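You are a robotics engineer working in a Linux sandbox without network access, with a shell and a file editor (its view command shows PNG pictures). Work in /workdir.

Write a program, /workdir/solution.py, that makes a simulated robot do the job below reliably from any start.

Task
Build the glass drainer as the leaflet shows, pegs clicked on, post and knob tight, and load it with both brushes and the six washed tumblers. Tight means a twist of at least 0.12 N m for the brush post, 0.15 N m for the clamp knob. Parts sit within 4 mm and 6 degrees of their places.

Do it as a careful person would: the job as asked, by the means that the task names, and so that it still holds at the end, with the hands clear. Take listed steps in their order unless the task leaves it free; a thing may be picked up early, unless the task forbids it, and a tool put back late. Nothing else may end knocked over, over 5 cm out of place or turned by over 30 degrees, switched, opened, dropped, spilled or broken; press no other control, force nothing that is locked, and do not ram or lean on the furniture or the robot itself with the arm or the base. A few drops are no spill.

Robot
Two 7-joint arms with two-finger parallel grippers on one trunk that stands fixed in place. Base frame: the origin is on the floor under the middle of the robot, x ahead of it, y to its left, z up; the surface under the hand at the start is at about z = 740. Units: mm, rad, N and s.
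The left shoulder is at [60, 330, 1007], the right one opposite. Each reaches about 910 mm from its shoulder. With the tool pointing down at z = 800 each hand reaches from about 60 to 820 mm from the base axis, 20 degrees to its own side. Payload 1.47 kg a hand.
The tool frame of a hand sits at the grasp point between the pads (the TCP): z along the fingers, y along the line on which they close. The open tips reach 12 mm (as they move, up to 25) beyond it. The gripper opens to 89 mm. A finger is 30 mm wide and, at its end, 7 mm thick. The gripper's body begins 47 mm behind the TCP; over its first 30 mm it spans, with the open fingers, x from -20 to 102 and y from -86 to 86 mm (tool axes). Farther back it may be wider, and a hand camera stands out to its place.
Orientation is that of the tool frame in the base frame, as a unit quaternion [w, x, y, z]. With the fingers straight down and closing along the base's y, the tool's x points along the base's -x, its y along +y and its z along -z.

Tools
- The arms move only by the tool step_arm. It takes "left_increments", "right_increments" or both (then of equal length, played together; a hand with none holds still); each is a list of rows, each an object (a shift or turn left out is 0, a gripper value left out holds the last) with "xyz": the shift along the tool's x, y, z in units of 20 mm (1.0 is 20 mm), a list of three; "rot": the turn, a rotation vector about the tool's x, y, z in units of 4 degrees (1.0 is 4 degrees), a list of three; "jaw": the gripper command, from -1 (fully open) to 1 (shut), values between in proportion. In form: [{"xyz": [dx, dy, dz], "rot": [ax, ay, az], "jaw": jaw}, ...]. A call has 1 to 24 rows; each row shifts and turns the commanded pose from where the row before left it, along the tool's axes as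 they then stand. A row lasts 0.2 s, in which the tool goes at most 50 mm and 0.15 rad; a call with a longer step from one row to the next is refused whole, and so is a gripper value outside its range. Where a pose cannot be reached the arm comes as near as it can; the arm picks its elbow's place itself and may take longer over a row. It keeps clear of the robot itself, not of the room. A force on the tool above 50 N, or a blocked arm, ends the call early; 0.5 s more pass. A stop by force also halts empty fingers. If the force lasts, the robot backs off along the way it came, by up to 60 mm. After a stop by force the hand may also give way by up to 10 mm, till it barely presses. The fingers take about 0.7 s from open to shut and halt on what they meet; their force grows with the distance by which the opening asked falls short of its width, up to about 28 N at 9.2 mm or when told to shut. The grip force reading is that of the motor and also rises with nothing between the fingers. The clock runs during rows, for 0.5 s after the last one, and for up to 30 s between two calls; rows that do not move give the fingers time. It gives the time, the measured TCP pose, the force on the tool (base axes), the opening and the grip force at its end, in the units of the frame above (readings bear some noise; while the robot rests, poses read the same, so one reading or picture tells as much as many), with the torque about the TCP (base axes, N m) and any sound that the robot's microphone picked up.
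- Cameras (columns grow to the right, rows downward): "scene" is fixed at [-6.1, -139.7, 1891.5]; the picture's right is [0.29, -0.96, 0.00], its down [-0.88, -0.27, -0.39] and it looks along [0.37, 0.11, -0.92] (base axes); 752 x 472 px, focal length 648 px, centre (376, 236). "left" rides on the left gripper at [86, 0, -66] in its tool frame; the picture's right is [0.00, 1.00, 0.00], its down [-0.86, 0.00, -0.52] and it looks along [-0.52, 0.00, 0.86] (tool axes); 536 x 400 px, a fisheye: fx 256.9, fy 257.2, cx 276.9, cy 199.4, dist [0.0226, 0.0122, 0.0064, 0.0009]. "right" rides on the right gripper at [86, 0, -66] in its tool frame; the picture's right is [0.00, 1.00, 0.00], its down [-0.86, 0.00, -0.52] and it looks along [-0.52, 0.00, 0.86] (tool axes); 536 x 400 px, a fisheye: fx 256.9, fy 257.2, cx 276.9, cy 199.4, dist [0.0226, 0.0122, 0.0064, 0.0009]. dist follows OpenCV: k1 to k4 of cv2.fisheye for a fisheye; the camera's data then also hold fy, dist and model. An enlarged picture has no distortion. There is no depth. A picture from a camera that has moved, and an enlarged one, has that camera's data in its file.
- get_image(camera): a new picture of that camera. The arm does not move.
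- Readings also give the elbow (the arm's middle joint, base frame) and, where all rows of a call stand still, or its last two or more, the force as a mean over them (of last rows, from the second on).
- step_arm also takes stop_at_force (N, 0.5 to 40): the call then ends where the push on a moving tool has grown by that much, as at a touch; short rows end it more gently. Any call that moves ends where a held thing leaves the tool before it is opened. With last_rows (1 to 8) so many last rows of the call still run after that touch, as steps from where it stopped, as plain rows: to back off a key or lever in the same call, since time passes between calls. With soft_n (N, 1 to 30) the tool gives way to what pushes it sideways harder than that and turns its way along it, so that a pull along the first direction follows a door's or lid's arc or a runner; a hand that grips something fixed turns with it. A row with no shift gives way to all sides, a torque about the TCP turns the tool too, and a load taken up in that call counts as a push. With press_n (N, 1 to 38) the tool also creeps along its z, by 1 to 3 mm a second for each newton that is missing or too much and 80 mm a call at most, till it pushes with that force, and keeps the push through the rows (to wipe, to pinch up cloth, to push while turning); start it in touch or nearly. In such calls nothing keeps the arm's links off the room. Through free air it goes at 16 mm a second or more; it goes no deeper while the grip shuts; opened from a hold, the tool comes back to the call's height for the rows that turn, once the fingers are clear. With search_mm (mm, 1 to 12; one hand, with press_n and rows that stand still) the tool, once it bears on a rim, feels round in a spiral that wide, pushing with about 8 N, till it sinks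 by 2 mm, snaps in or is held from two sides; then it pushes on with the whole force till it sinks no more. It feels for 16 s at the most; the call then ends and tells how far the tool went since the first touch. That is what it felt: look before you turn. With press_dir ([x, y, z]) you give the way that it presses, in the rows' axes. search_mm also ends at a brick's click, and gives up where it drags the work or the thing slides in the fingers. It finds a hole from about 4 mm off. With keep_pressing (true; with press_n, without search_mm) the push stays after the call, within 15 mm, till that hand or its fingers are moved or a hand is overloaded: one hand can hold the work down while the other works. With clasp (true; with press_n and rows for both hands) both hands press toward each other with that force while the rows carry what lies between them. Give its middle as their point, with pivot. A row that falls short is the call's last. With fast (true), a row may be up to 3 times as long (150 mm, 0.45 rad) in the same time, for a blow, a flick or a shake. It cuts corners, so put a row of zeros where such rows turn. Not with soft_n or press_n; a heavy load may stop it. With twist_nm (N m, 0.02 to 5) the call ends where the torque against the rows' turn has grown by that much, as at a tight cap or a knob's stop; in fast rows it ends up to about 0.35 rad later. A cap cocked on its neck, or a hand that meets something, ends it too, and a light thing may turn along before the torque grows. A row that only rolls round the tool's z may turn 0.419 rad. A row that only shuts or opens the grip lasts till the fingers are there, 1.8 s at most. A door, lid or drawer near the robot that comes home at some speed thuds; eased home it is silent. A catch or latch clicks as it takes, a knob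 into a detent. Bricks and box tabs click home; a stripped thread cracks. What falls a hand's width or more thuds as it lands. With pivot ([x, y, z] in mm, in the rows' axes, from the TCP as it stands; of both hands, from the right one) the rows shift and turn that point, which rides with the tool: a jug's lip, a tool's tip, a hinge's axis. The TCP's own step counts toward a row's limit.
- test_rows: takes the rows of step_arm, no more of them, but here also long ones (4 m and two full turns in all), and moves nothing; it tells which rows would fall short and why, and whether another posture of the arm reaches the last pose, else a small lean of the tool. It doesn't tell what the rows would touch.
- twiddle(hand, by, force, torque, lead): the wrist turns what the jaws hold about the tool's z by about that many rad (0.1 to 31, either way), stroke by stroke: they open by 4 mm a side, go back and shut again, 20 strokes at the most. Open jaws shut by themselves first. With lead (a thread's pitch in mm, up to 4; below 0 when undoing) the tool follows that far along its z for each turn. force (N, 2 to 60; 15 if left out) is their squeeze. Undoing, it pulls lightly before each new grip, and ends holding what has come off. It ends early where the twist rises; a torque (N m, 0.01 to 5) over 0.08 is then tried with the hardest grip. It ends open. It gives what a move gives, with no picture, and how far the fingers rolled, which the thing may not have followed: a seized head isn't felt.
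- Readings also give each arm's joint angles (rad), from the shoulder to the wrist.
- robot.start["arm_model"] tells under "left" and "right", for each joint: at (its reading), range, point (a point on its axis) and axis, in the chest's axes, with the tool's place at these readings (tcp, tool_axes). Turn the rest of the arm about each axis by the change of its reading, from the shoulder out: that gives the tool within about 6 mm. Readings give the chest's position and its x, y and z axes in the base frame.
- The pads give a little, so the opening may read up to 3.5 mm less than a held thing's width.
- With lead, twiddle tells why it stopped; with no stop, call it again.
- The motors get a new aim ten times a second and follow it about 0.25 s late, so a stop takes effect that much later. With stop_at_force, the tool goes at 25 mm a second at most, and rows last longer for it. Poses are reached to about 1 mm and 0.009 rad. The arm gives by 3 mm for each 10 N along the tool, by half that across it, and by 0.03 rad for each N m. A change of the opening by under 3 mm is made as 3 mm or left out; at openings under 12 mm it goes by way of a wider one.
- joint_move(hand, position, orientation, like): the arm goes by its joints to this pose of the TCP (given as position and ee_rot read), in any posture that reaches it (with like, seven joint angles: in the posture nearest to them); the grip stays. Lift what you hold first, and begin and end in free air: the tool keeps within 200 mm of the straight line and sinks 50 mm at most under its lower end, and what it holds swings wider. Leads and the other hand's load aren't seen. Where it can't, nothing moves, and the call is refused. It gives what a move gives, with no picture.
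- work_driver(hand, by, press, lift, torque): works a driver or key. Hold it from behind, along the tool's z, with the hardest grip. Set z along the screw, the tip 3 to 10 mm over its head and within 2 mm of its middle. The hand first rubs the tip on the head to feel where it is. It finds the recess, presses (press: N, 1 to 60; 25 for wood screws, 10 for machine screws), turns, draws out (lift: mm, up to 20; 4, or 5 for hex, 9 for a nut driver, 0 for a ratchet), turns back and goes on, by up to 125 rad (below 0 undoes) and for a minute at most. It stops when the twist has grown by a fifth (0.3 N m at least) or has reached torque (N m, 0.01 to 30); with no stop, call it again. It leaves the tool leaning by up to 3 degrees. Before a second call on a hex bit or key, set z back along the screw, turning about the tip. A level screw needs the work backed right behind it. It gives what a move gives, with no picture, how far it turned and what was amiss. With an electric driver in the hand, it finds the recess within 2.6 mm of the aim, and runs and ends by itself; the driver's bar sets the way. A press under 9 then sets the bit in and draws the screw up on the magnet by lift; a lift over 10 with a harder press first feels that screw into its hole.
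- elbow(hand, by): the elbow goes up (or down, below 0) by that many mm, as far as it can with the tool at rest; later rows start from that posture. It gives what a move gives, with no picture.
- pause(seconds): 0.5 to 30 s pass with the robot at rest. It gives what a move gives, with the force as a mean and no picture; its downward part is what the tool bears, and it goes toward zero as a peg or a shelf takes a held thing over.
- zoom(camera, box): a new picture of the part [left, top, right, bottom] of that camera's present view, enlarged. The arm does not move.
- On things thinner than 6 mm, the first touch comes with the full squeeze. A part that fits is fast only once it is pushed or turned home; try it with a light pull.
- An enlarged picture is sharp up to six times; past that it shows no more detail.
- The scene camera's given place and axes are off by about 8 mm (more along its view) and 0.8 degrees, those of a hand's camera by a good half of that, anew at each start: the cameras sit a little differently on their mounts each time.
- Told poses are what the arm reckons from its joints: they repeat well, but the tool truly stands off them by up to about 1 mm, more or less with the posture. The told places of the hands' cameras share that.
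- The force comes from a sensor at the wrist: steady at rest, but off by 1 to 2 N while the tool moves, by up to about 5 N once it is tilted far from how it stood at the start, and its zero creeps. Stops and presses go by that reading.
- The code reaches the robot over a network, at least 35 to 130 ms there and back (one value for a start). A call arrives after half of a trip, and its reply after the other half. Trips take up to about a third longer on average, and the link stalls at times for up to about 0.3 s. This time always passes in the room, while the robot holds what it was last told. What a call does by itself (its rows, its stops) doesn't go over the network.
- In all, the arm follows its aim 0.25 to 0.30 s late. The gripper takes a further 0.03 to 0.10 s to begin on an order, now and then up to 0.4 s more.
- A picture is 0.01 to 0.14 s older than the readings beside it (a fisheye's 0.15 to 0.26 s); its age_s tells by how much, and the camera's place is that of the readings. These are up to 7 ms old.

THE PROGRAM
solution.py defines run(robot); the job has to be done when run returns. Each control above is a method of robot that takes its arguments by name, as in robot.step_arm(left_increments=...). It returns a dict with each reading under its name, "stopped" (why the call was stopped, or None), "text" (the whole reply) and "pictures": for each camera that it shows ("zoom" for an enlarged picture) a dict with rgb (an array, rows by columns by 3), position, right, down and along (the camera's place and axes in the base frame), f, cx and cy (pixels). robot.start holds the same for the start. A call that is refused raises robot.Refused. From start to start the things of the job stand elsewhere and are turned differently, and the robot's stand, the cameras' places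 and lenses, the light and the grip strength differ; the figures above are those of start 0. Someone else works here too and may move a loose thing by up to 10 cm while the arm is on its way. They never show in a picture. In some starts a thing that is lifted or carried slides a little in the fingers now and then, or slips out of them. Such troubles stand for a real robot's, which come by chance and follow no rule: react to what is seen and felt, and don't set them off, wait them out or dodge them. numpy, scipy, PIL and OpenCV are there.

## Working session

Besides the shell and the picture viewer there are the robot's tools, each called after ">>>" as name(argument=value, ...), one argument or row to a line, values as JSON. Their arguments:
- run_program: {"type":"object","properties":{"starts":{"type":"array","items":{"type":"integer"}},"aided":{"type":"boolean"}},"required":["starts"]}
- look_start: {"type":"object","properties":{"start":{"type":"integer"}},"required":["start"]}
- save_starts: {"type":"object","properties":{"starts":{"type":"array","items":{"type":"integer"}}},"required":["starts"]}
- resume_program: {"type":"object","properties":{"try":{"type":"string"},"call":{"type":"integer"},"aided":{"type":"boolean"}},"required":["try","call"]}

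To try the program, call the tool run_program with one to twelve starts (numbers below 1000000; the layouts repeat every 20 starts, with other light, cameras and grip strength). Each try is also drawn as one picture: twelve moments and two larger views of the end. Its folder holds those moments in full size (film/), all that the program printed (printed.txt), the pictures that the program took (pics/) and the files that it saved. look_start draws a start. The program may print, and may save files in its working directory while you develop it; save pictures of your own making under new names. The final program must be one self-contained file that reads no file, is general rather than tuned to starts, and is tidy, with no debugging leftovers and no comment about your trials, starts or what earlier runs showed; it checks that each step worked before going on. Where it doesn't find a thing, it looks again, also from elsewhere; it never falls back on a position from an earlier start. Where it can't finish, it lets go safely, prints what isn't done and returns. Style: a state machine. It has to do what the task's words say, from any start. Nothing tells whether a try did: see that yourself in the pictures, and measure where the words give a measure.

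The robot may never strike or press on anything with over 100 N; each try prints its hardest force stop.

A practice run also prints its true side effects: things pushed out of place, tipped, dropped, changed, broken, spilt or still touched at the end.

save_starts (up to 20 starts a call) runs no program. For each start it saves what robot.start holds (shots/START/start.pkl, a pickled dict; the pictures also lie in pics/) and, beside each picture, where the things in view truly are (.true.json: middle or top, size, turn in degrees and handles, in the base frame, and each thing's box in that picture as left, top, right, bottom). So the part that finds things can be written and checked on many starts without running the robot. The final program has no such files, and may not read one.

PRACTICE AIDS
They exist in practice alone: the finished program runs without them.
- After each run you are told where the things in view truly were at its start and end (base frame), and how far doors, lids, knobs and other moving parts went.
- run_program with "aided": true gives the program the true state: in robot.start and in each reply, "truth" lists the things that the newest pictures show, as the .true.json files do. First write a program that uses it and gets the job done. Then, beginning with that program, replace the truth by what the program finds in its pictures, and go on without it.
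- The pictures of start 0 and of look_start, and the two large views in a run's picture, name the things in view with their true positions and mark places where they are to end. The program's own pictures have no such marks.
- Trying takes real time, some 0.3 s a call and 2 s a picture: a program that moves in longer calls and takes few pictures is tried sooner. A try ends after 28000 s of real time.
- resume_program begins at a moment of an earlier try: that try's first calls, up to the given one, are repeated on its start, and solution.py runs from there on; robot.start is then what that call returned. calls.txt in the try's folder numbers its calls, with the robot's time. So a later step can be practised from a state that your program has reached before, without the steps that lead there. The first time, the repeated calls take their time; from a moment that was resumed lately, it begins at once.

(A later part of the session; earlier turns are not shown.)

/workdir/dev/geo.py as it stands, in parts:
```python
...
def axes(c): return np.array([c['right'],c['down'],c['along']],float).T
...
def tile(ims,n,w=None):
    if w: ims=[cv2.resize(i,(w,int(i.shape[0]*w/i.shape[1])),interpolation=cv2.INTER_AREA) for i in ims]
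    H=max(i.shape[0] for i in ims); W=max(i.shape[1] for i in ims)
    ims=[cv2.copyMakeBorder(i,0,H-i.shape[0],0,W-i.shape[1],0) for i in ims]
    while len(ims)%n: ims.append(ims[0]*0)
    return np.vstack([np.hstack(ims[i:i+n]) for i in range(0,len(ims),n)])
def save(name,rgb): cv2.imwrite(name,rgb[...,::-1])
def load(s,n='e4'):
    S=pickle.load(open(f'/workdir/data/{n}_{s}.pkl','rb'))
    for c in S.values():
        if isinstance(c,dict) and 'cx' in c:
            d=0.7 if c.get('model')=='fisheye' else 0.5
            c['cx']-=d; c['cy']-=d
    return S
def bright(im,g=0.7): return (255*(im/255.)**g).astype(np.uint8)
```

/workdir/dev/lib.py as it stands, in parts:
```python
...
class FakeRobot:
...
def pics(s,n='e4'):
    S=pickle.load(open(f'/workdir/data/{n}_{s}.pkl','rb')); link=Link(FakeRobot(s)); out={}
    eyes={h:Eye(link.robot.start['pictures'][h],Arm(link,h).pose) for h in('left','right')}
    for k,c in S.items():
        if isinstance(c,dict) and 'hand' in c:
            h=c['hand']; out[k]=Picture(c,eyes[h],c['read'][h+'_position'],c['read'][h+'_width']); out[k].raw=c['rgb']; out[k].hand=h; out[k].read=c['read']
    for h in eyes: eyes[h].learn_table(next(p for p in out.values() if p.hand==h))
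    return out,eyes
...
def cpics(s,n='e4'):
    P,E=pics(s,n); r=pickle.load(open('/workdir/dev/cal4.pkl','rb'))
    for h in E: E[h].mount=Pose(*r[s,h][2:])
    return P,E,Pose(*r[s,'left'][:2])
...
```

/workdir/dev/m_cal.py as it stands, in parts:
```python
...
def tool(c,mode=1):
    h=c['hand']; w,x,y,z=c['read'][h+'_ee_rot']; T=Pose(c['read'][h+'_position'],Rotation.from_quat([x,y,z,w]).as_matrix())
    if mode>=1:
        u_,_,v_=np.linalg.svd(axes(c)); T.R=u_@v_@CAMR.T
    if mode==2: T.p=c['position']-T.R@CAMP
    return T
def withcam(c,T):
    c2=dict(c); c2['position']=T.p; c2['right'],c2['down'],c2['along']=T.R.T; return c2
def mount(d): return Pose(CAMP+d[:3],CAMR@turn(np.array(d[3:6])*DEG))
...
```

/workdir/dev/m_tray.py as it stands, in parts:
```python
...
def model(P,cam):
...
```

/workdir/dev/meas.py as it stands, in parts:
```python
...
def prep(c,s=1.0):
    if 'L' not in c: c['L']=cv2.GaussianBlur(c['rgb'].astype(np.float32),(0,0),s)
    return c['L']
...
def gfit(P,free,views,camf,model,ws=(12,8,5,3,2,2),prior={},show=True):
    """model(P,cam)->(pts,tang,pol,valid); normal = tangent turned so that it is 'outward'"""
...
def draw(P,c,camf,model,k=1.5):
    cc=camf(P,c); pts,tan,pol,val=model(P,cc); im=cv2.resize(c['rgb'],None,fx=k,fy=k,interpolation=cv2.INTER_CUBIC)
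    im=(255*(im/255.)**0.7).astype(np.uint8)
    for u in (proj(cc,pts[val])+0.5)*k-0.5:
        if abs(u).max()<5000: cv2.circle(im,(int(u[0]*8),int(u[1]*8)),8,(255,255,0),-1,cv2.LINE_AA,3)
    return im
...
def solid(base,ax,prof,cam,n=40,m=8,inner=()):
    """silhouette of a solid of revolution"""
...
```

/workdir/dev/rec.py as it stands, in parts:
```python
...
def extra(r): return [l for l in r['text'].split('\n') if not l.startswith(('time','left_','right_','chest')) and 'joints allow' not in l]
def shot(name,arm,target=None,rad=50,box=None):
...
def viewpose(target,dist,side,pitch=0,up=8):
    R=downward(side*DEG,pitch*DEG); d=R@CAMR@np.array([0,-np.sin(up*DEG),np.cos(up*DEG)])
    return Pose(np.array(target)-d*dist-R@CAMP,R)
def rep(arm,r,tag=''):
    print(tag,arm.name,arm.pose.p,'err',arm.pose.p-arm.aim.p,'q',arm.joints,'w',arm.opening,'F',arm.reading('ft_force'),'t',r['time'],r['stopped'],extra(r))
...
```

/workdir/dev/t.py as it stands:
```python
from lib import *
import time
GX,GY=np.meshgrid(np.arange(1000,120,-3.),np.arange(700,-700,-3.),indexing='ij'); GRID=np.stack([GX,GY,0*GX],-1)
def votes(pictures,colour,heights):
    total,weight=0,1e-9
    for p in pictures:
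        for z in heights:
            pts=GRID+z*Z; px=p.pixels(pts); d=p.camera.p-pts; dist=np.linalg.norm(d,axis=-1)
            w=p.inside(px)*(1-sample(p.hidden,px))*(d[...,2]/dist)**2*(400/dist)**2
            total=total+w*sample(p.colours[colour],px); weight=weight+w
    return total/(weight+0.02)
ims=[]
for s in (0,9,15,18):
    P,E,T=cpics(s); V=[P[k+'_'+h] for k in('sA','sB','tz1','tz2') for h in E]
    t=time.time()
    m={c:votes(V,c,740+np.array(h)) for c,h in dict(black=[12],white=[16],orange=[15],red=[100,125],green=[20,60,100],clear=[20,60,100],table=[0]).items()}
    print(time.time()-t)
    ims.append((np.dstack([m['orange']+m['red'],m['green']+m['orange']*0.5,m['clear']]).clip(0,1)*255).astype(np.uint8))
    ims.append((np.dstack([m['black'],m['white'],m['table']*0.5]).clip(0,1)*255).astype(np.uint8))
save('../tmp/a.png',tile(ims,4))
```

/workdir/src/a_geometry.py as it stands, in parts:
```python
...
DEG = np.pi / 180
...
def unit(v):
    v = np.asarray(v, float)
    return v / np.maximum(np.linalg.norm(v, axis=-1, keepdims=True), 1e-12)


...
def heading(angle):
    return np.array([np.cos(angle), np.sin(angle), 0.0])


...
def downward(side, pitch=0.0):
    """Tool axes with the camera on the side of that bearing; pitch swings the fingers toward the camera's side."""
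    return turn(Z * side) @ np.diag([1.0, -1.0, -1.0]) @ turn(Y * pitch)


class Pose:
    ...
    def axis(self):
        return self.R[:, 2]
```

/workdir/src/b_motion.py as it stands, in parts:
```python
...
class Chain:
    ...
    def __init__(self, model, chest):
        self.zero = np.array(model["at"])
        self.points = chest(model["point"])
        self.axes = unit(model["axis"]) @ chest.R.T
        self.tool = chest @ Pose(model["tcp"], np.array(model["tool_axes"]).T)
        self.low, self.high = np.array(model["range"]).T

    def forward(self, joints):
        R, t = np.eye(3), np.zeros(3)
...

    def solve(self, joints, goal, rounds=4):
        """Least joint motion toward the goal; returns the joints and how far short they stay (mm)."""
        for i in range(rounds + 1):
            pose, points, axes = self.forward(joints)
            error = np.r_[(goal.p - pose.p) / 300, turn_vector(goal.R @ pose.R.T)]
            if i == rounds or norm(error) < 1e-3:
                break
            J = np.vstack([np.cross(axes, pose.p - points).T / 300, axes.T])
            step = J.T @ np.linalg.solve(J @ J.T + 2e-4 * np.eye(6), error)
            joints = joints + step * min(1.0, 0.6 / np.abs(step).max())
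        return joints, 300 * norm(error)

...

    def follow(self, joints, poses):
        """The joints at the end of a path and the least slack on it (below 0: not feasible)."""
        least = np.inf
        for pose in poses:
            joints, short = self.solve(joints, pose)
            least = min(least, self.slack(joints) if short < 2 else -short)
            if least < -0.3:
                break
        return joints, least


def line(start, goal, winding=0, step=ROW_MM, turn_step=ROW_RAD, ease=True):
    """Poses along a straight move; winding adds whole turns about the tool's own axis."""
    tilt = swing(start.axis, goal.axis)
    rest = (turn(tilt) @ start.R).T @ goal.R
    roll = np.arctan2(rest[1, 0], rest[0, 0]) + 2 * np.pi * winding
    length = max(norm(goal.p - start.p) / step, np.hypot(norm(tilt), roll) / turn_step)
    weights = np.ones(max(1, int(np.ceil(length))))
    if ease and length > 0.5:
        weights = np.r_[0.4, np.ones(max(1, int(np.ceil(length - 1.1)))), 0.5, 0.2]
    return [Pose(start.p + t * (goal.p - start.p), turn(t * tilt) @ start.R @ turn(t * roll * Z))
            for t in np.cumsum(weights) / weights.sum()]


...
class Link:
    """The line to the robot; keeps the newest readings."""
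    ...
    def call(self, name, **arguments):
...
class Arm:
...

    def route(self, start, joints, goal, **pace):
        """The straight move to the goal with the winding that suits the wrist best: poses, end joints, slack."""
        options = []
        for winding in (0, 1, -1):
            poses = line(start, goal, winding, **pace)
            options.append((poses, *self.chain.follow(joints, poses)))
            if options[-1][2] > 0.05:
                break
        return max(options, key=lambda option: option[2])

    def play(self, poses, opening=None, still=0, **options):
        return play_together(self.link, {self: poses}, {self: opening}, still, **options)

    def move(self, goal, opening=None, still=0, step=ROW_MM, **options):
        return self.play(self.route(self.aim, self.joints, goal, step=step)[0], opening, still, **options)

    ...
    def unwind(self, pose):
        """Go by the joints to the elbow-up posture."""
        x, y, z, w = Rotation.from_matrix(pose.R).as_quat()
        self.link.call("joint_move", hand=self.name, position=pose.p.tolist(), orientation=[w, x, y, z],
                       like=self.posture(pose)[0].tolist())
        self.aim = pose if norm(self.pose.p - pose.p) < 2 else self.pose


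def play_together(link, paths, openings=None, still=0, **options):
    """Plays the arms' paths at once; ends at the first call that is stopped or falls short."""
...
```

View /workdir/tmp/a.png

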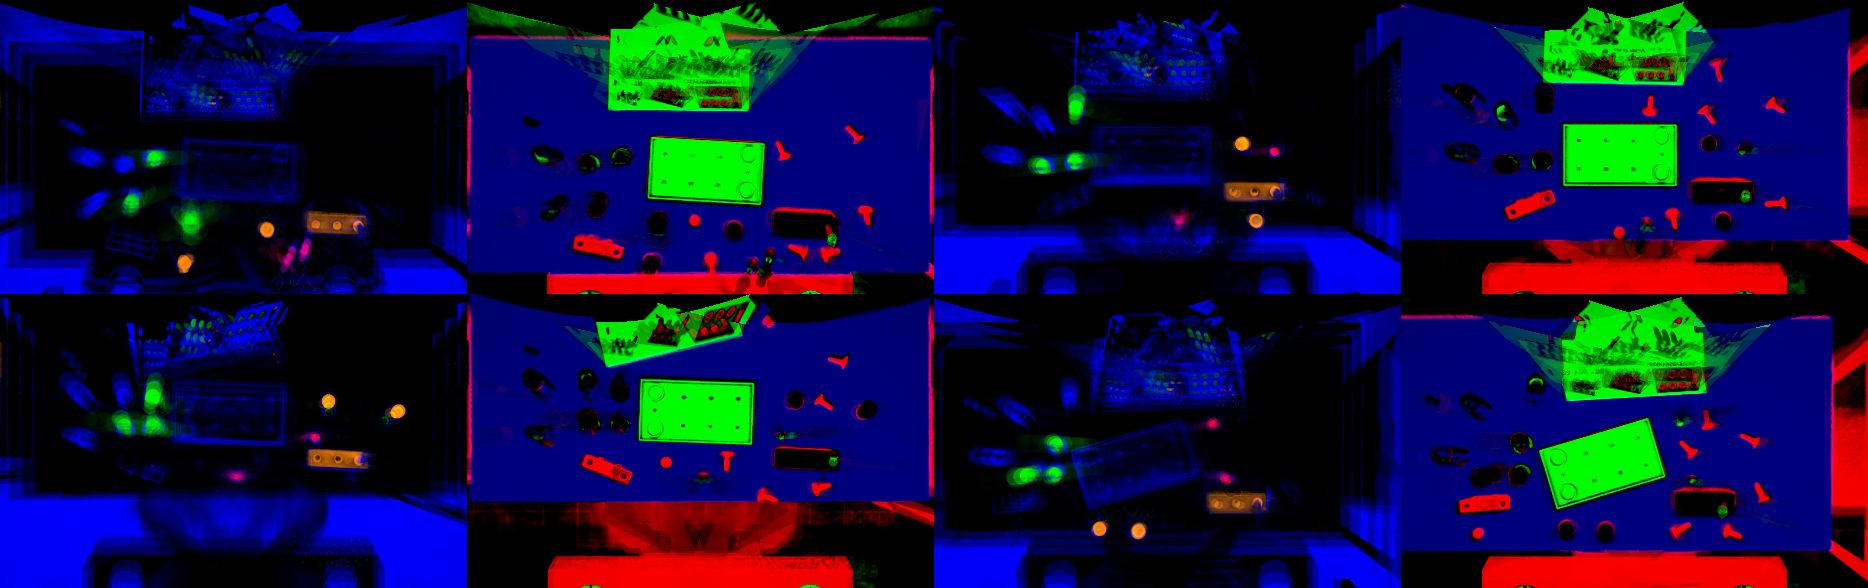

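```bash
cd /workdir && python - <<'E'
s=open('src/b_motion.py').read()
a=s.index('    def follow(self'); b=s.index('def line(')
s=s[:a]+'''    def follow(self, joints, poses):
        """The joints at the end of a path and the least slack on it (below 0: not feasible)."""
        least, short = np.inf, 0.0
        for pose in poses:
            joints, short = self.solve(joints, pose)
            least = min(least, self.slack(joints) if short < 20 else -1.0)
        return joints, least if short < 2 else -1.0


'''+s[b:]
s=s.replace('def solve(self, joints, goal, rounds=4)','def solve(self, joints, goal, rounds=6)')
a=s.index('    def route(self'); b=s.index('    def play(self')
s=s[:a]+'''    def route(self, start, joints, goal, **pace):
        """The straight move to the goal, wound the way the wrist can go: poses, end joints and slack."""
        poses = line(start, goal, **pace)
        end, slack = self.chain.follow(joints, poses)
        if abs(end[6]) > np.pi:
            poses = line(start, goal, -int(np.sign(end[6] * self.chain.roll_sense)), **pace)
            end, slack = self.chain.follow(joints, poses)
        return poses, end, slack

'''+s[b:]
s=s.replace('''        self.low, self.high = np.array(model["range"]).T
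''','''        self.low, self.high = np.array(model["range"]).T
        self.roll_sense = np.sign(self.axes[6] @ self.tool.axis)
''')
open('src/b_motion.py','w').write(s)
E
cd dev && cat >> t.py <<'E'
P,E,T=cpics(0); V=[P[k+'_'+h] for k in('sA','sB','tz1','tz2') for h in E]
for c,h,r in (('black',[12],3),('orange',[15],4),('green',[20,60,100],6),('clear',[20,60,100],6),('red',[60],2),('red',[80],2),('red',[100],2),('red',[120],2)):
    m=cv2.GaussianBlur(votes(V,c,740+np.array(h)).astype(np.float32),(0,0),r); pk=(m==cv2.dilate(m,np.ones((21,21))))&(m>0.3)&(GX>180)&(GX<650)&(abs(GY)<600)
    print(c,h,[(int(x),int(y),round(float(v),2)) for x,y,v in zip(GX[pk],GY[pk],m[pk])])
E
sed -i 's/for s in (0,9,15,18)/for s in (0,)/' t.py; python t.py
```

```text
2.8624799251556396
black [12] [(589, -467, 0.67), (535, -248, 0.76), (370, -290, 0.48), (367, -359, 0.48), (367, -494, 0.84), (340, 19, 0.8), (310, -383, 0.34), (262, 307, 0.93), (247, -305, 0.79), (241, -380, 0.87), (223, -29, 0.9)]
orange [15] [(334, -359, 0.54), (328, -251, 0.61), (325, -311, 0.59), (313, -98, 0.78), (211, 148, 0.81)]
green [20, 60, 100] [(529, 235, 0.56), (394, 304, 0.51), (337, 130, 0.67)]
clear [20, 60, 100] [(529, 436, 0.65), (508, 331, 0.63), (427, 136, 0.33), (418, -131, 0.33), (394, 415, 0.63), (250, -203, 0.36)]
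red [60] [(199, -152, 0.6), (196, -194, 0.84)]
red [80] [(235, -209, 0.95), (208, -158, 0.93)]
red [100] [(247, -212, 0.91), (214, -158, 0.85)]
red [120] [(265, -218, 0.87), (244, -173, 0.81)]
```

```bash
cd /workdir && cat > dev/e6.py <<'E'
def chk(a,r,tag):
    if r['stopped'] or extra(r): rep(a,r,tag)
def main(robot):
    link=Link(robot); L=Arm(link,'left'); R=Arm(link,'right'); A=(L,R)
    r=play_together(link,{a:line(a.aim,Pose([400,300*a.side,1080],a.aim.R)) for a in A})
    for a in A: a.unwind(Pose([330,430*a.side,1050],downward(0)))
    jobs={R:[('peg',[535,-248,750],55,[(230,0,25),(250,80,-10),(250,-80,-10),(260,0,-20)]),
             ('knob',[340,19,750],35,[(230,40,25),(260,100,-20)]),
             ('cup',[313,-98,750],40,[(230,40,25),(280,110,-15)]),
             ('brush',[240,-210,790],70,[(280,0,10),(300,20,-25),(300,90,-25)]),
             ('post',[332,-362,810],90,[(300,0,25),(330,0,-20),(330,80,-20)]),
             ('block',[330,-305,770],120,[(300,0,25),(330,0,-20)]),
             ('ring',[480,-142,750],90,[(230,0,25),(240,-80,-10)]),
             ('stud',[450,20,750],35,[(220,0,20),(240,90,-20)]),
             ('pstud',[480,-142,750],35,[(240,90,-20)])],
          L:[('plate',[262,307,760],100,[(250,0,25),(280,0,-15),(290,90,-20)]),
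             ('green',[529,235,795],80,[(260,0,25),(290,80,-15),(290,-80,-15),(220,0,5)]),
             ('clear',[529,436,795],80,[(260,0,25),(290,80,-15),(290,0,-20),(220,0,5)])]}
    for a in (R,L):
        for name,t,rad,vs in jobs[a]:
            for i,(d,side,pitch) in enumerate(vs):
                g=viewpose(t,d,side,pitch)
                while g.p[2]<925: d+=10; g=viewpose(t,d,side,pitch)
                poses,q,sl=a.route(a.aim,a.joints,g)
                if sl<0.05: print('skip',name,i,sl); continue
                r=a.move(g); chk(a,r,name+str(i)); shot(f'{name}{i}',a,t,rad)
        r=a.move(Pose([330,430*a.side,1050],downward(0))); rep(a,r,'park')
        r=link.call('elbow',hand=a.name,by=200); rep(a,r,'elbow')
E
cat src/a_geometry.py src/b_motion.py dev/rec.py dev/e6.py > solution.py
```

```text
(no output)
```

>>> run_program(
  starts=[20],
)

```text
start 20: the program ran to its end; ended at 159 s after 100 calls; force stops 0; side effects: none; picture: runs/011_start20/film.png
truly, at the start (base frame, mm): 
truly, at the end (base frame, mm): 
park right [ 328.2 -429.9 1049.7] err [-1.8  0.1 -0.3] q [-1.87  1.39  2.41  2.28 -0.82  2.03  0.67] w 88.7 F [0.8 0.2 0.4] t 107.2 None []
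elbow right [ 329.  -429.5 1049.2] err [-1.   0.5 -0.8] q [-2.92  0.74  2.74  2.38 -0.27  1.47 -0.05] w 88.7 F [0.6 0.3 0.5] t 109.0 None ['right hand out of reach, approached as far as the arm can: row 1']
skip plate 0 -0.2560615947494034
park left [ 330.1  429.9 1049.5] err [ 0.1 -0.1 -0.5] q [-0.67 -0.69  0.22  2.38  0.14  1.43 -0.51] w 88.7 F [ 0.2 -0.2 -0.2] t 157.7 None []
elbow left [ 330.   429.8 1049.6] err [ 0.  -0.2 -0.4] q [-0.67 -0.68  0.22  2.38  0.14  1.43 -0.51] w 88.7 F [ 0.3 -0.1 -0.1] t 158.6 None ['left hand out of reach, approached as far as the arm can: row 1']
```

```bash
cd /workdir && ln -sf $PWD/runs/011_start20/shots.pkl data/e6_20.pkl; cd dev; cat > t.py <<'E'
from lib import *
S=pickle.load(open('../data/e6_20.pkl','rb')); P,E=pics(20,'e6')
link=Link(FakeRobot(20)); A={h:Arm(link,h) for h in('left','right')}; prev=None
for k,p in P.items():
    q=np.array(p.read[p.hand+'_joint angles']); pred=''
    if prev is not None and prev[0].hand==p.hand: pred=A[p.hand].route(prev[0].tool,prev[1],p.tool)[1]
    print(k,p.tool.p.round(),q,p.read[p.hand+'_elbow'],pred); prev=(p,q)
ks=list(P)
save('../tmp/a.png',tile([bright(P[k].raw,0.65) for k in ks[:20]],5,400))
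save('../tmp/b.png',tile([bright(P[k].raw,0.65) for k in ks[20:]],5,400))
E
python t.py
```

```text
peg0 [ 476. -248.  934.] [-0.2  -0.39  0.44  2.66  0.15  0.41  0.12] [-2.0, -295.1, 1295.9] 
peg1 [ 544. -197.  926.] [-0.13  0.24  0.5   1.89 -0.28  1.16 -0.9 ] [175.0, -319.7, 1280.8] [-0.15  0.24  0.52  1.89 -0.29  1.16 -0.9 ]
peg2 [ 543. -300.  926.] [-0.19  0.11  0.19  2.03  0.17  1.03  1.3 ] [145.0, -336.0, 1292.1] [-0.22  0.11  0.22  2.03  0.17  1.03  1.31]
peg3 [ 629. -248.  929.] [-0.09  0.77  0.39  1.06 -0.18  1.7   0.25] [299.0, -332.9, 1184.0] [-0.07  0.76  0.35  1.07 -0.16  1.69  0.23]
knob0 [294. -20. 933.] [ 0.21 -0.67  0.81  2.73  0.68  0.55 -0.21] [-98.1, -325.1, 1258.8] [ 0.19 -0.68  0.83  2.73  0.71  0.56 -0.24]
knob1 [323. 112. 929.] [-1.29 -0.59  2.2   1.59  0.23  1.44 -0.87] [49.0, -136.1, 1232.0] [-1.26 -0.62  2.14  1.59  0.26  1.44 -0.9 ]
cup0 [ 267. -136.  933.] [-1.71  1.29  2.47  2.99 -0.94  1.07  0.73] [54.8, -602.0, 1126.9] [-1.71  1.29  2.47  2.99 -0.95  1.07  0.73]
cup1 [288. -30. 929.] [-0.75  0.47  1.92  2.26 -0.62  1.34 -0.43] [178.0, -373.0, 1277.0] [-0.75  0.47  1.92  2.26 -0.62  1.34 -0.43]
brush0 [ 230. -210.  982.] [-1.78  1.28  2.76  2.8  -0.53  1.54  1.24] [24.1, -595.1, 1138.0] [-1.79  1.27  2.77  2.8  -0.53  1.54  1.23]
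brush1 [ 350. -170.  966.] [-1.17  0.56  1.84  2.11 -0.34  1.62  0.53] [163.0, -440.9, 1262.9] [-1.17  0.56  1.84  2.11 -0.34  1.62  0.54]
brush2 [239. -93. 966.] [-0.81  0.6   2.1   2.26 -0.55  1.7  -0.01] [192.0, -403.1, 1264.2] [-0.83  0.59  2.11  2.26 -0.54  1.69 -0.02]
post0 [ 272. -363. 1014.] [-1.99  1.87  2.74  2.82 -0.85  1.89  0.83] [-39.8, -607.0, 967.0] [-1.95  1.88  2.75  2.82 -0.86  1.92  0.85]
post1 [ 454. -362. 1017.] [-1.27  1.08  1.92  1.77 -0.79  2.05  0.72] [181.1, -555.0, 1160.1] [-1.28  1.07  1.91  1.77 -0.78  2.03  0.71]
post2 [ 352. -242. 1018.] [-1.02  1.2   2.21  2.18 -0.89  2.17 -0.02] [231.8, -531.0, 1142.1] [-1.03  1.19  2.21  2.18 -0.89  2.16 -0.03]
block0 [ 270. -305.  974.] [-1.87  1.84  2.7   2.96 -0.88  1.81  1.04] [-6.1, -618.0, 973.1] [-1.81  1.87  2.7   2.95 -0.9   1.86  1.08]
block1 [ 452. -306.  977.] [-1.18  1.14  1.87  1.87 -0.81  1.95  0.85] [205.0, -551.1, 1143.0] [-1.19  1.12  1.86  1.87 -0.8   1.93  0.84]
ring0 [ 421. -142.  933.] [-1.22  1.09  2.04  2.55 -1.37  1.35  1.49] [190.2, -548.0, 1163.0] [-1.23  1.08  2.04  2.56 -1.36  1.33  1.48]
ring1 [ 488. -193.  925.] [-1.18  1.08  1.78  2.13 -0.93  1.35  2.35] [203.9, -544.9, 1154.1] [-1.18  1.08  1.78  2.14 -0.93  1.35  2.36]
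stud0 [406.  20. 928.] [-0.55  0.89  1.74  2.16 -1.26  1.35  1.68] [276.0, -401.1, 1200.0] [-0.54  0.89  1.74  2.16 -1.27  1.36  1.68]
stud1 [450. 114. 928.] [ 0.35  1.13  1.38  1.03 -1.17  1.98 -0.23] [294.0, -188.0, 1124.2] [ 0.35  1.13  1.38  1.03 -1.17  1.98 -0.23]
pstud0 [479. -47. 929.] [-0.29  1.05  1.58  1.63 -1.13  1.89 -0.24] [317.9, -352.1, 1153.1] [-0.29  1.04  1.57  1.63 -1.12  1.88 -0.24]
plate1 [335. 307. 939.] [-0.21 -0.43  0.25  2.49  0.11  1.33 -0.03] [-10.9, 301.0, 1294.9] 
plate2 [262. 402. 939.] [-0.69 -0.76  0.05  2.74  0.31  1.39  0.81] [-63.9, 224.0, 1256.1] [-0.69 -0.76  0.04  2.74  0.3   1.38  0.82]
green0 [471. 235. 959.] [-0.23 -0.46  0.5   2.62  0.2   0.51  0.12] [-22.1, 286.0, 1290.1] [-0.24 -0.47  0.51  2.63  0.22  0.51  0.11]
green1 [543. 313. 981.] [-0.46  0.09  0.4   1.91  0.23  1.22  1.25] [134.9, 345.0, 1294.9] [-0.5   0.09  0.43  1.91  0.23  1.22  1.25]
green2 [543. 157. 981.] [-0.21  0.34  0.78  1.66 -0.44  1.44 -0.74] [198.0, 322.2, 1270.9] [-0.19  0.33  0.74  1.66 -0.42  1.43 -0.75]
green3 [518. 235. 931.] [-0.39 -0.03  0.59  2.2  -0.    0.88  0.21] [103.0, 316.1, 1301.1] [-0.42 -0.03  0.63  2.2   0.    0.88  0.21]
clear0 [471. 436. 959.] [-0.46 -0.4   0.17  2.6   0.37  0.54 -0.56] [3.9, 292.3, 1297.0] [-0.44 -0.4   0.16  2.61  0.36  0.54 -0.56]
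clear1 [543. 514. 981.] [-0.6   0.27  0.16  1.65  0.17  1.38  0.91] [172.1, 396.1, 1275.1] [-0.63  0.27  0.2   1.65  0.16  1.38  0.91]
clear2 [624. 436. 974.] [-0.35  0.77  0.37  0.91 -0.27  1.85 -0.06] [292.0, 393.0, 1183.0] [-0.34  0.77  0.35  0.92 -0.26  1.84 -0.06]
clear3 [518. 436. 931.] [-0.65 -0.02  0.41  2.19  0.03  0.89 -0.26] [107.1, 338.9, 1300.9] [-0.69 -0.02  0.46  2.19  0.04  0.88 -0.26]
```

View /workdir/tmp/a.png

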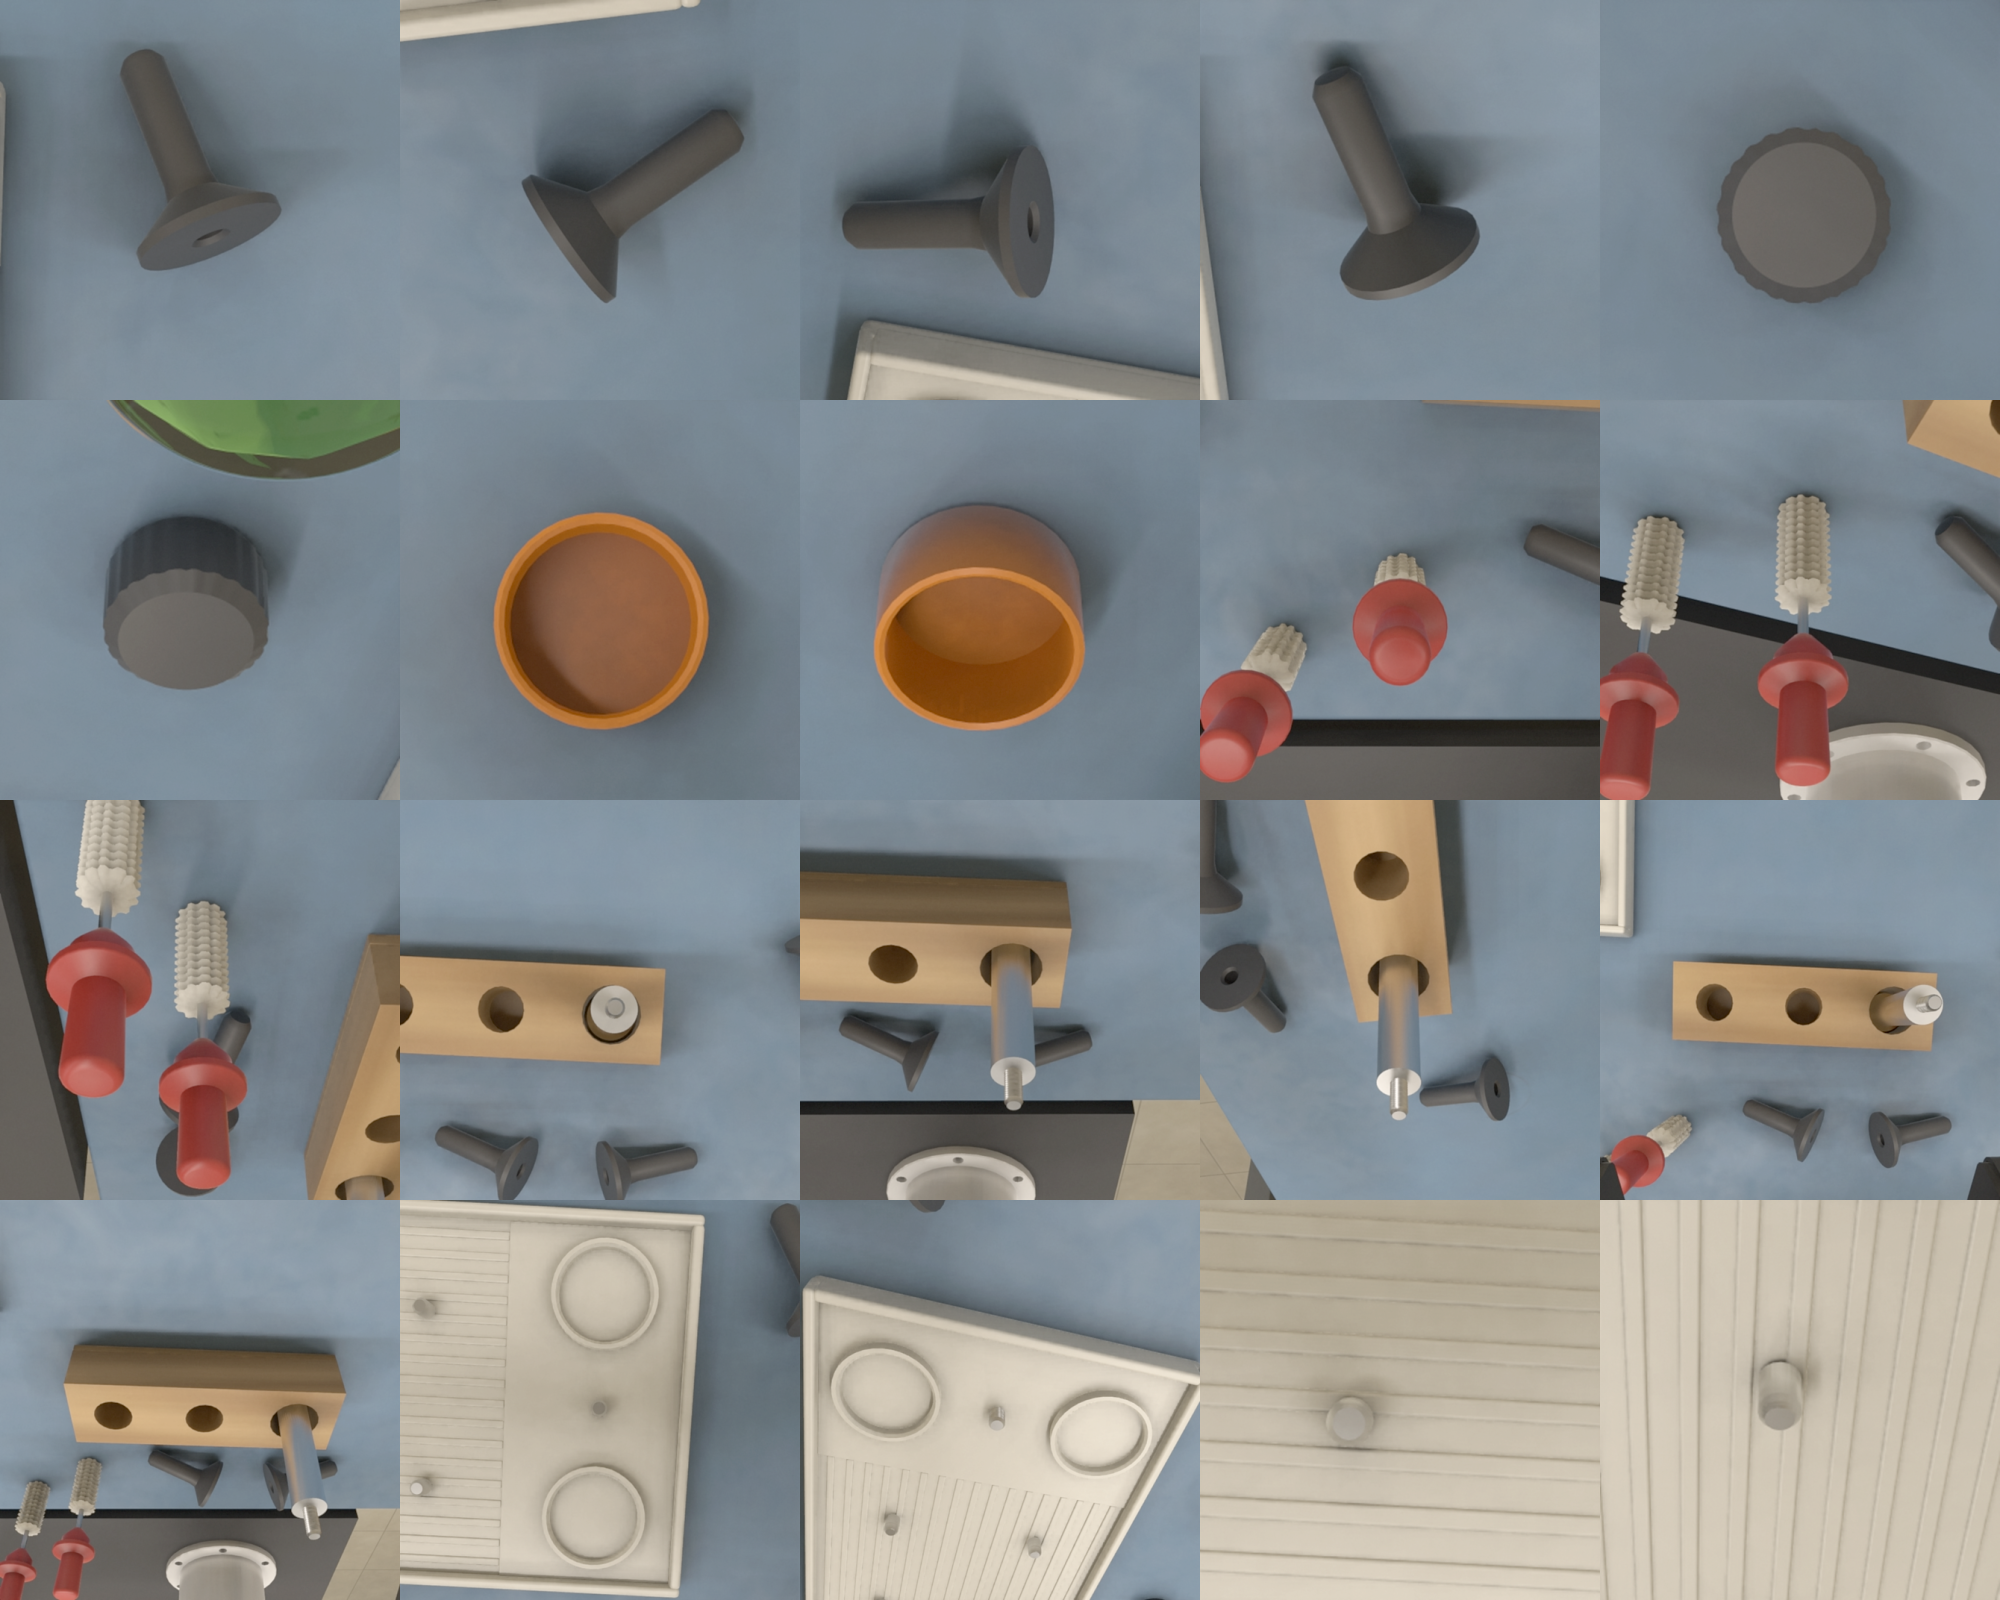

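View /workdir/tmp/b.png

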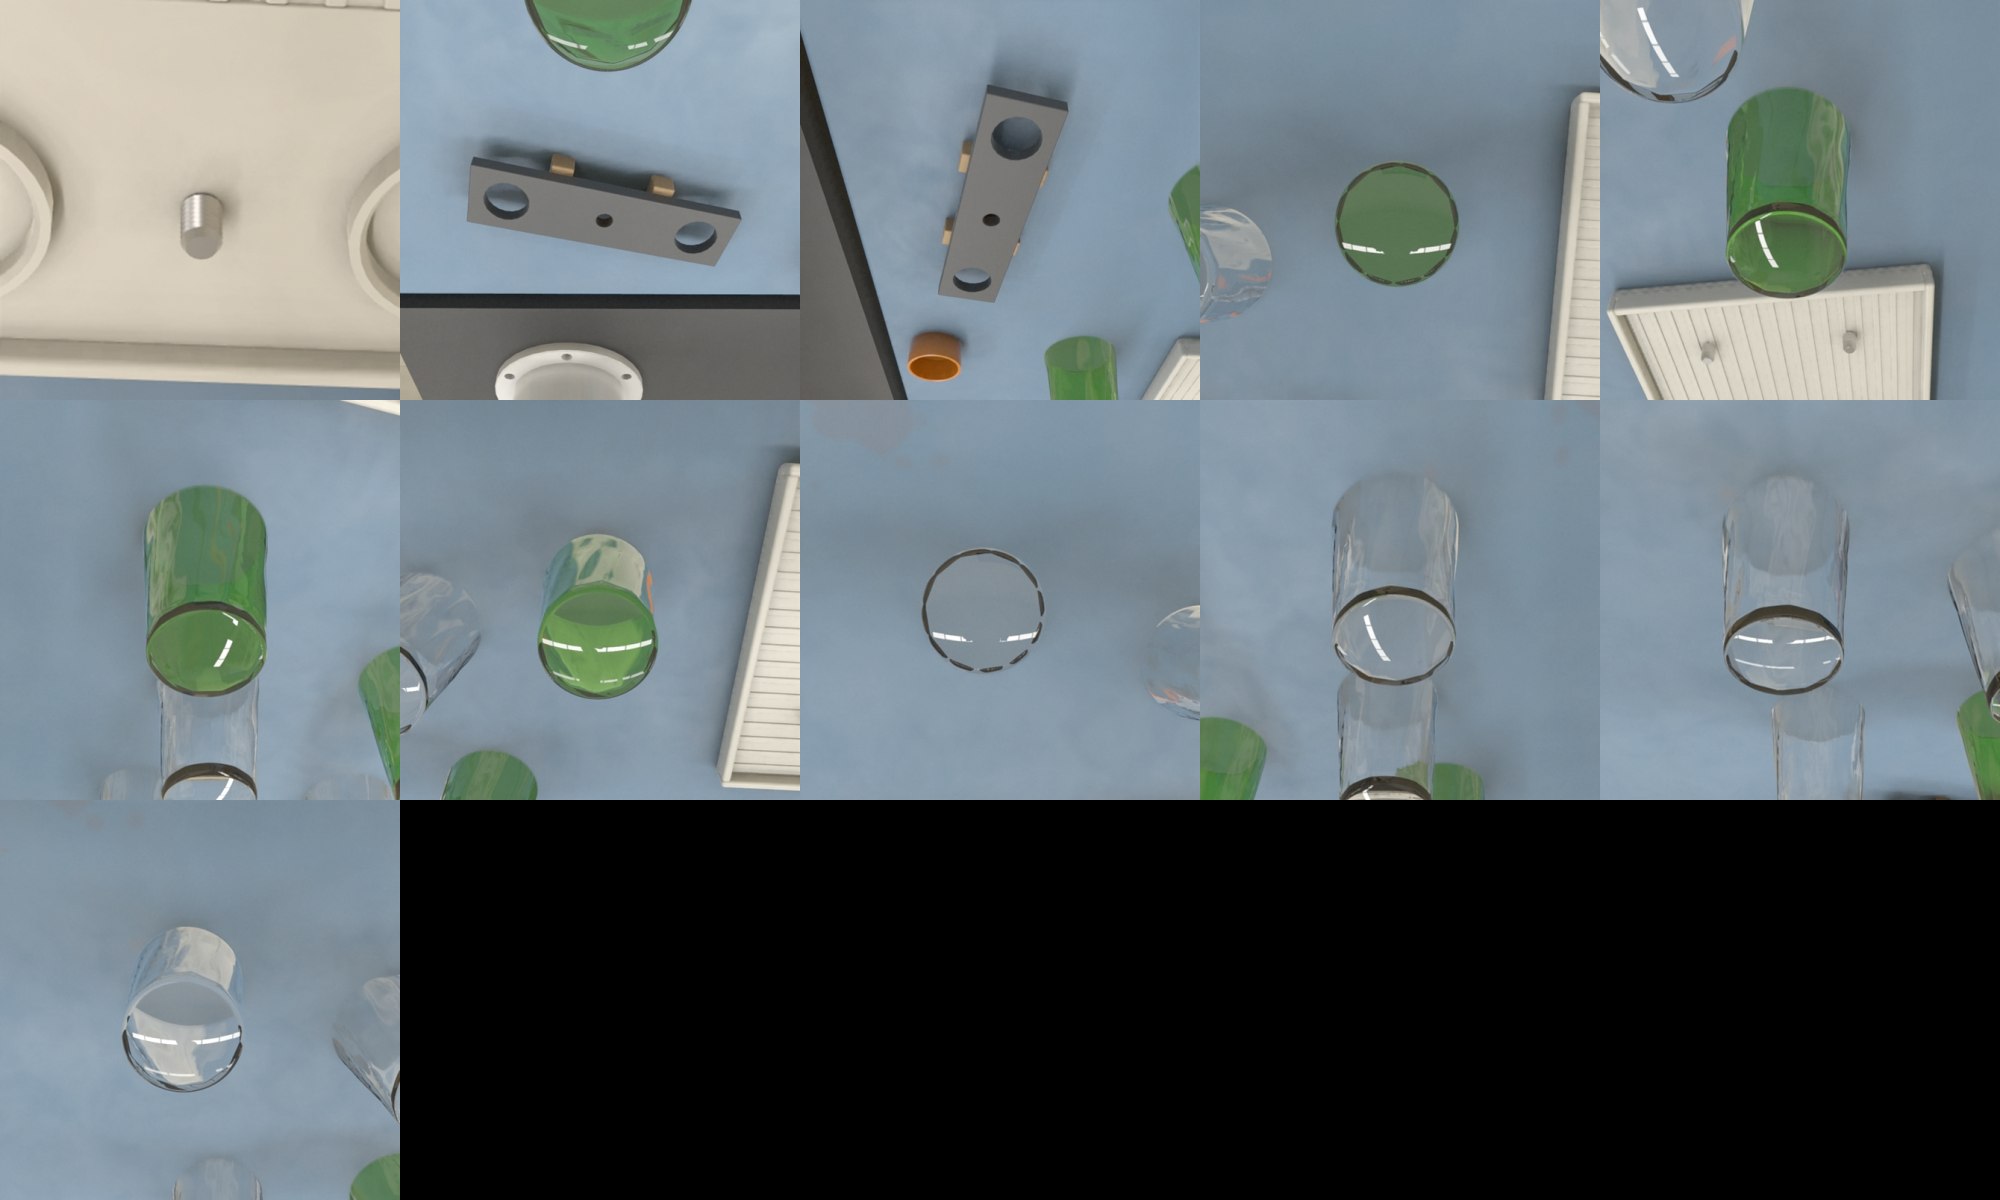

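```bash
cd /workdir/dev && cat > m_parts.py <<'E'
from m_cal import *
import meas
from meas import solid
S=load(20,'e6'); C=pickle.load(open('cal5_20.pkl','rb'))
for c in S.values():
    c['T']=tool(c,1); c.update(withcam(c,c['T']@mount(np.array([C[c['hand']+str(i)] for i in range(6)]))))
def cam(P,c):
    c2=dict(c); c2['position']=c['position']+np.array([P.get(c['k']+a,0) for a in 'xyz']); c2['vis']=P.get('_vis',True); return c2
for k,c in S.items(): c['k']=k; meas.prep(c)
def run(name,P,prof,free,inner=(),pol=0,axis=None,ws=(25,14,8,5,3,3),only=None):
    V=[c for k,c in S.items() if k[:-1]==name and (only is None or int(k[-1]) in only)]
    cache={}
    def model(P,c):
        ax=axis(P) if axis else unit([P.get('tx',0)*DEG,P.get('ty',0)*DEG,1])
        key=(c['k'],round(P['x'],1),round(P['y'],1),*[round(P[f],1) for f in free])
        c=dict(c); c['vis']=key not in cache
        p,t,v=solid(np.array([P['x'],P['y'],P['z']]),ax,prof(P),c,inner=inner)
        v=cache.setdefault(key,v)
        return p,t,np.zeros(len(p)),v
    pos=[f for f in('x','y','yaw') if f in P]
    P=gfit(P,pos,V,cam,model,ws[:2],show=False)
    pr={f:(P[f],3) for f in free}
    P=gfit(P,pos+free,V,cam,model,ws[1:4],pr,show=False)
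    of=[c['k']+a for c in V for a in 'xyz']; P.update({o:0 for o in of}); pr.update({o:(0,0.12) for o in of})
    P=gfit(P,pos+free+of,V,cam,model,ws[4:],pr,show=False)
    print(name,{f:round(float(P[f]),2) for f in pos+free})
    return [draw(P,c,cam,model,0.75) for c in V]
ims=[]
ax=lambda P: np.cos(P['el']*DEG)*heading(P['yaw']*DEG)+Z*np.sin(P['el']*DEG)
ims+=run('peg',dict(x=517,y=-254,z=759.4,yaw=21,el=-13,R=20,h1=3,r=7,h2=13,h3=60,r2=5,H=62),lambda P:[(P['R'],0),(P['R'],P['h1']),(P['r'],P['h2']),(P['r'],P['h3']),(P['r2'],P['H'])],['z','el','R','h1','r','h2','h3','r2','H'],axis=ax)[:3]
ims+=run('knob',dict(x=340,y=20,z=740,R=17,h=18,r=14,H=20),lambda P:[(P['R'],0),(P['R'],P['h']),(P['r'],P['H'])],['z','R','h','r','H'],inner=(2,))
ims+=run('cup',dict(x=313,y=-98,z=740,R=21,R0=21,H=24),lambda P:[(P['R0'],0),(P['R'],P['H'])],['z','R','R0','H'],inner=(1,))
ims+=run('brush',dict(x=240,y=-209,z=740,rb=11,hb=52,rw=2,h1=68,r1=4,r2=11,h2=80,rc=16,h3=80.5,h4=84,rh=9,h5=120,r5=7,H=122),lambda P:[(P['rb'],0),(P['rb'],P['hb']),(P['rw'],P['hb']+.01),(P['rw'],P['h1']),(P['r1'],P['h1']+.01),(P['r2'],P['h2']),(P['rc'],P['h2']+.01),(P['rc'],P['h4']),(P['rh'],P['h4']+.01),(P['rh'],P['h5']),(P['r5'],P['H'])],['rb','hb','h1','r1','r2','h2','rc','h4','rh','h5','r5','H'])
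for n,x,y in (('green',529,235),('clear',529,436)):
  ims+=run(n,dict(x=x,y=y,z=740,R=33,r=28,h=101,r2=26,H=105),lambda P:[(P['R'],0),(P['r'],P['h']),(P['r2'],P['H'])],['R','r','h','r2','H'])[1:]
ims+=run('post',dict(x=332,y=-363,z=790,R=10,h=80,r=4,H=98,tx=0,ty=0),lambda P:[(P['R'],0),(P['R'],P['h']),(P['r'],P['h']+.01),(P['r'],P['H'])],['R','h','r','H','tx','ty'],inner=(1,3))
save('../tmp/a.png',tile(ims,5))
E
time python m_parts.py
```

```text
peg {'x': 525.56, 'y': -252.0, 'yaw': 21.84, 'z': 760.75, 'el': -15.02, 'R': 20.88, 'h1': 0.0, 'r': 6.8, 'h2': 6.03, 'h3': 54.12, 'r2': 4.85, 'H': 56.97}
knob {'x': 339.41, 'y': 16.85, 'z': 743.26, 'R': 16.72, 'h': 13.15, 'r': 14.16, 'H': 15.53}
cup {'x': 311.14, 'y': -101.68, 'z': 741.78, 'R': 20.93, 'R0': 20.94, 'H': 20.4}
brush {'x': 241.67, 'y': -211.48, 'rb': 10.27, 'hb': 49.5, 'h1': 66.24, 'r1': 4.52, 'r2': 15.07, 'h2': 81.6, 'rc': 15.4, 'h4': 86.72, 'rh': 8.64, 'h5': 120.26, 'r5': 7.64, 'H': 121.37}
green {'x': 527.46, 'y': 236.86, 'R': 31.3, 'r': 25.16, 'h': 100.68, 'r2': 24.66, 'H': 107.25}
clear {'x': 531.25, 'y': 436.76, 'R': 31.8, 'r': 23.68, 'h': 108.58, 'r2': 25.41, 'H': 107.2}
post {'x': 332.47, 'y': -369.34, 'R': 9.43, 'h': 77.19, 'r': 3.63, 'H': 102.92, 'tx': -1.29, 'ty': 0.65}
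real	0m6.427s
user	0m6.017s
sys	0m0.576s
```

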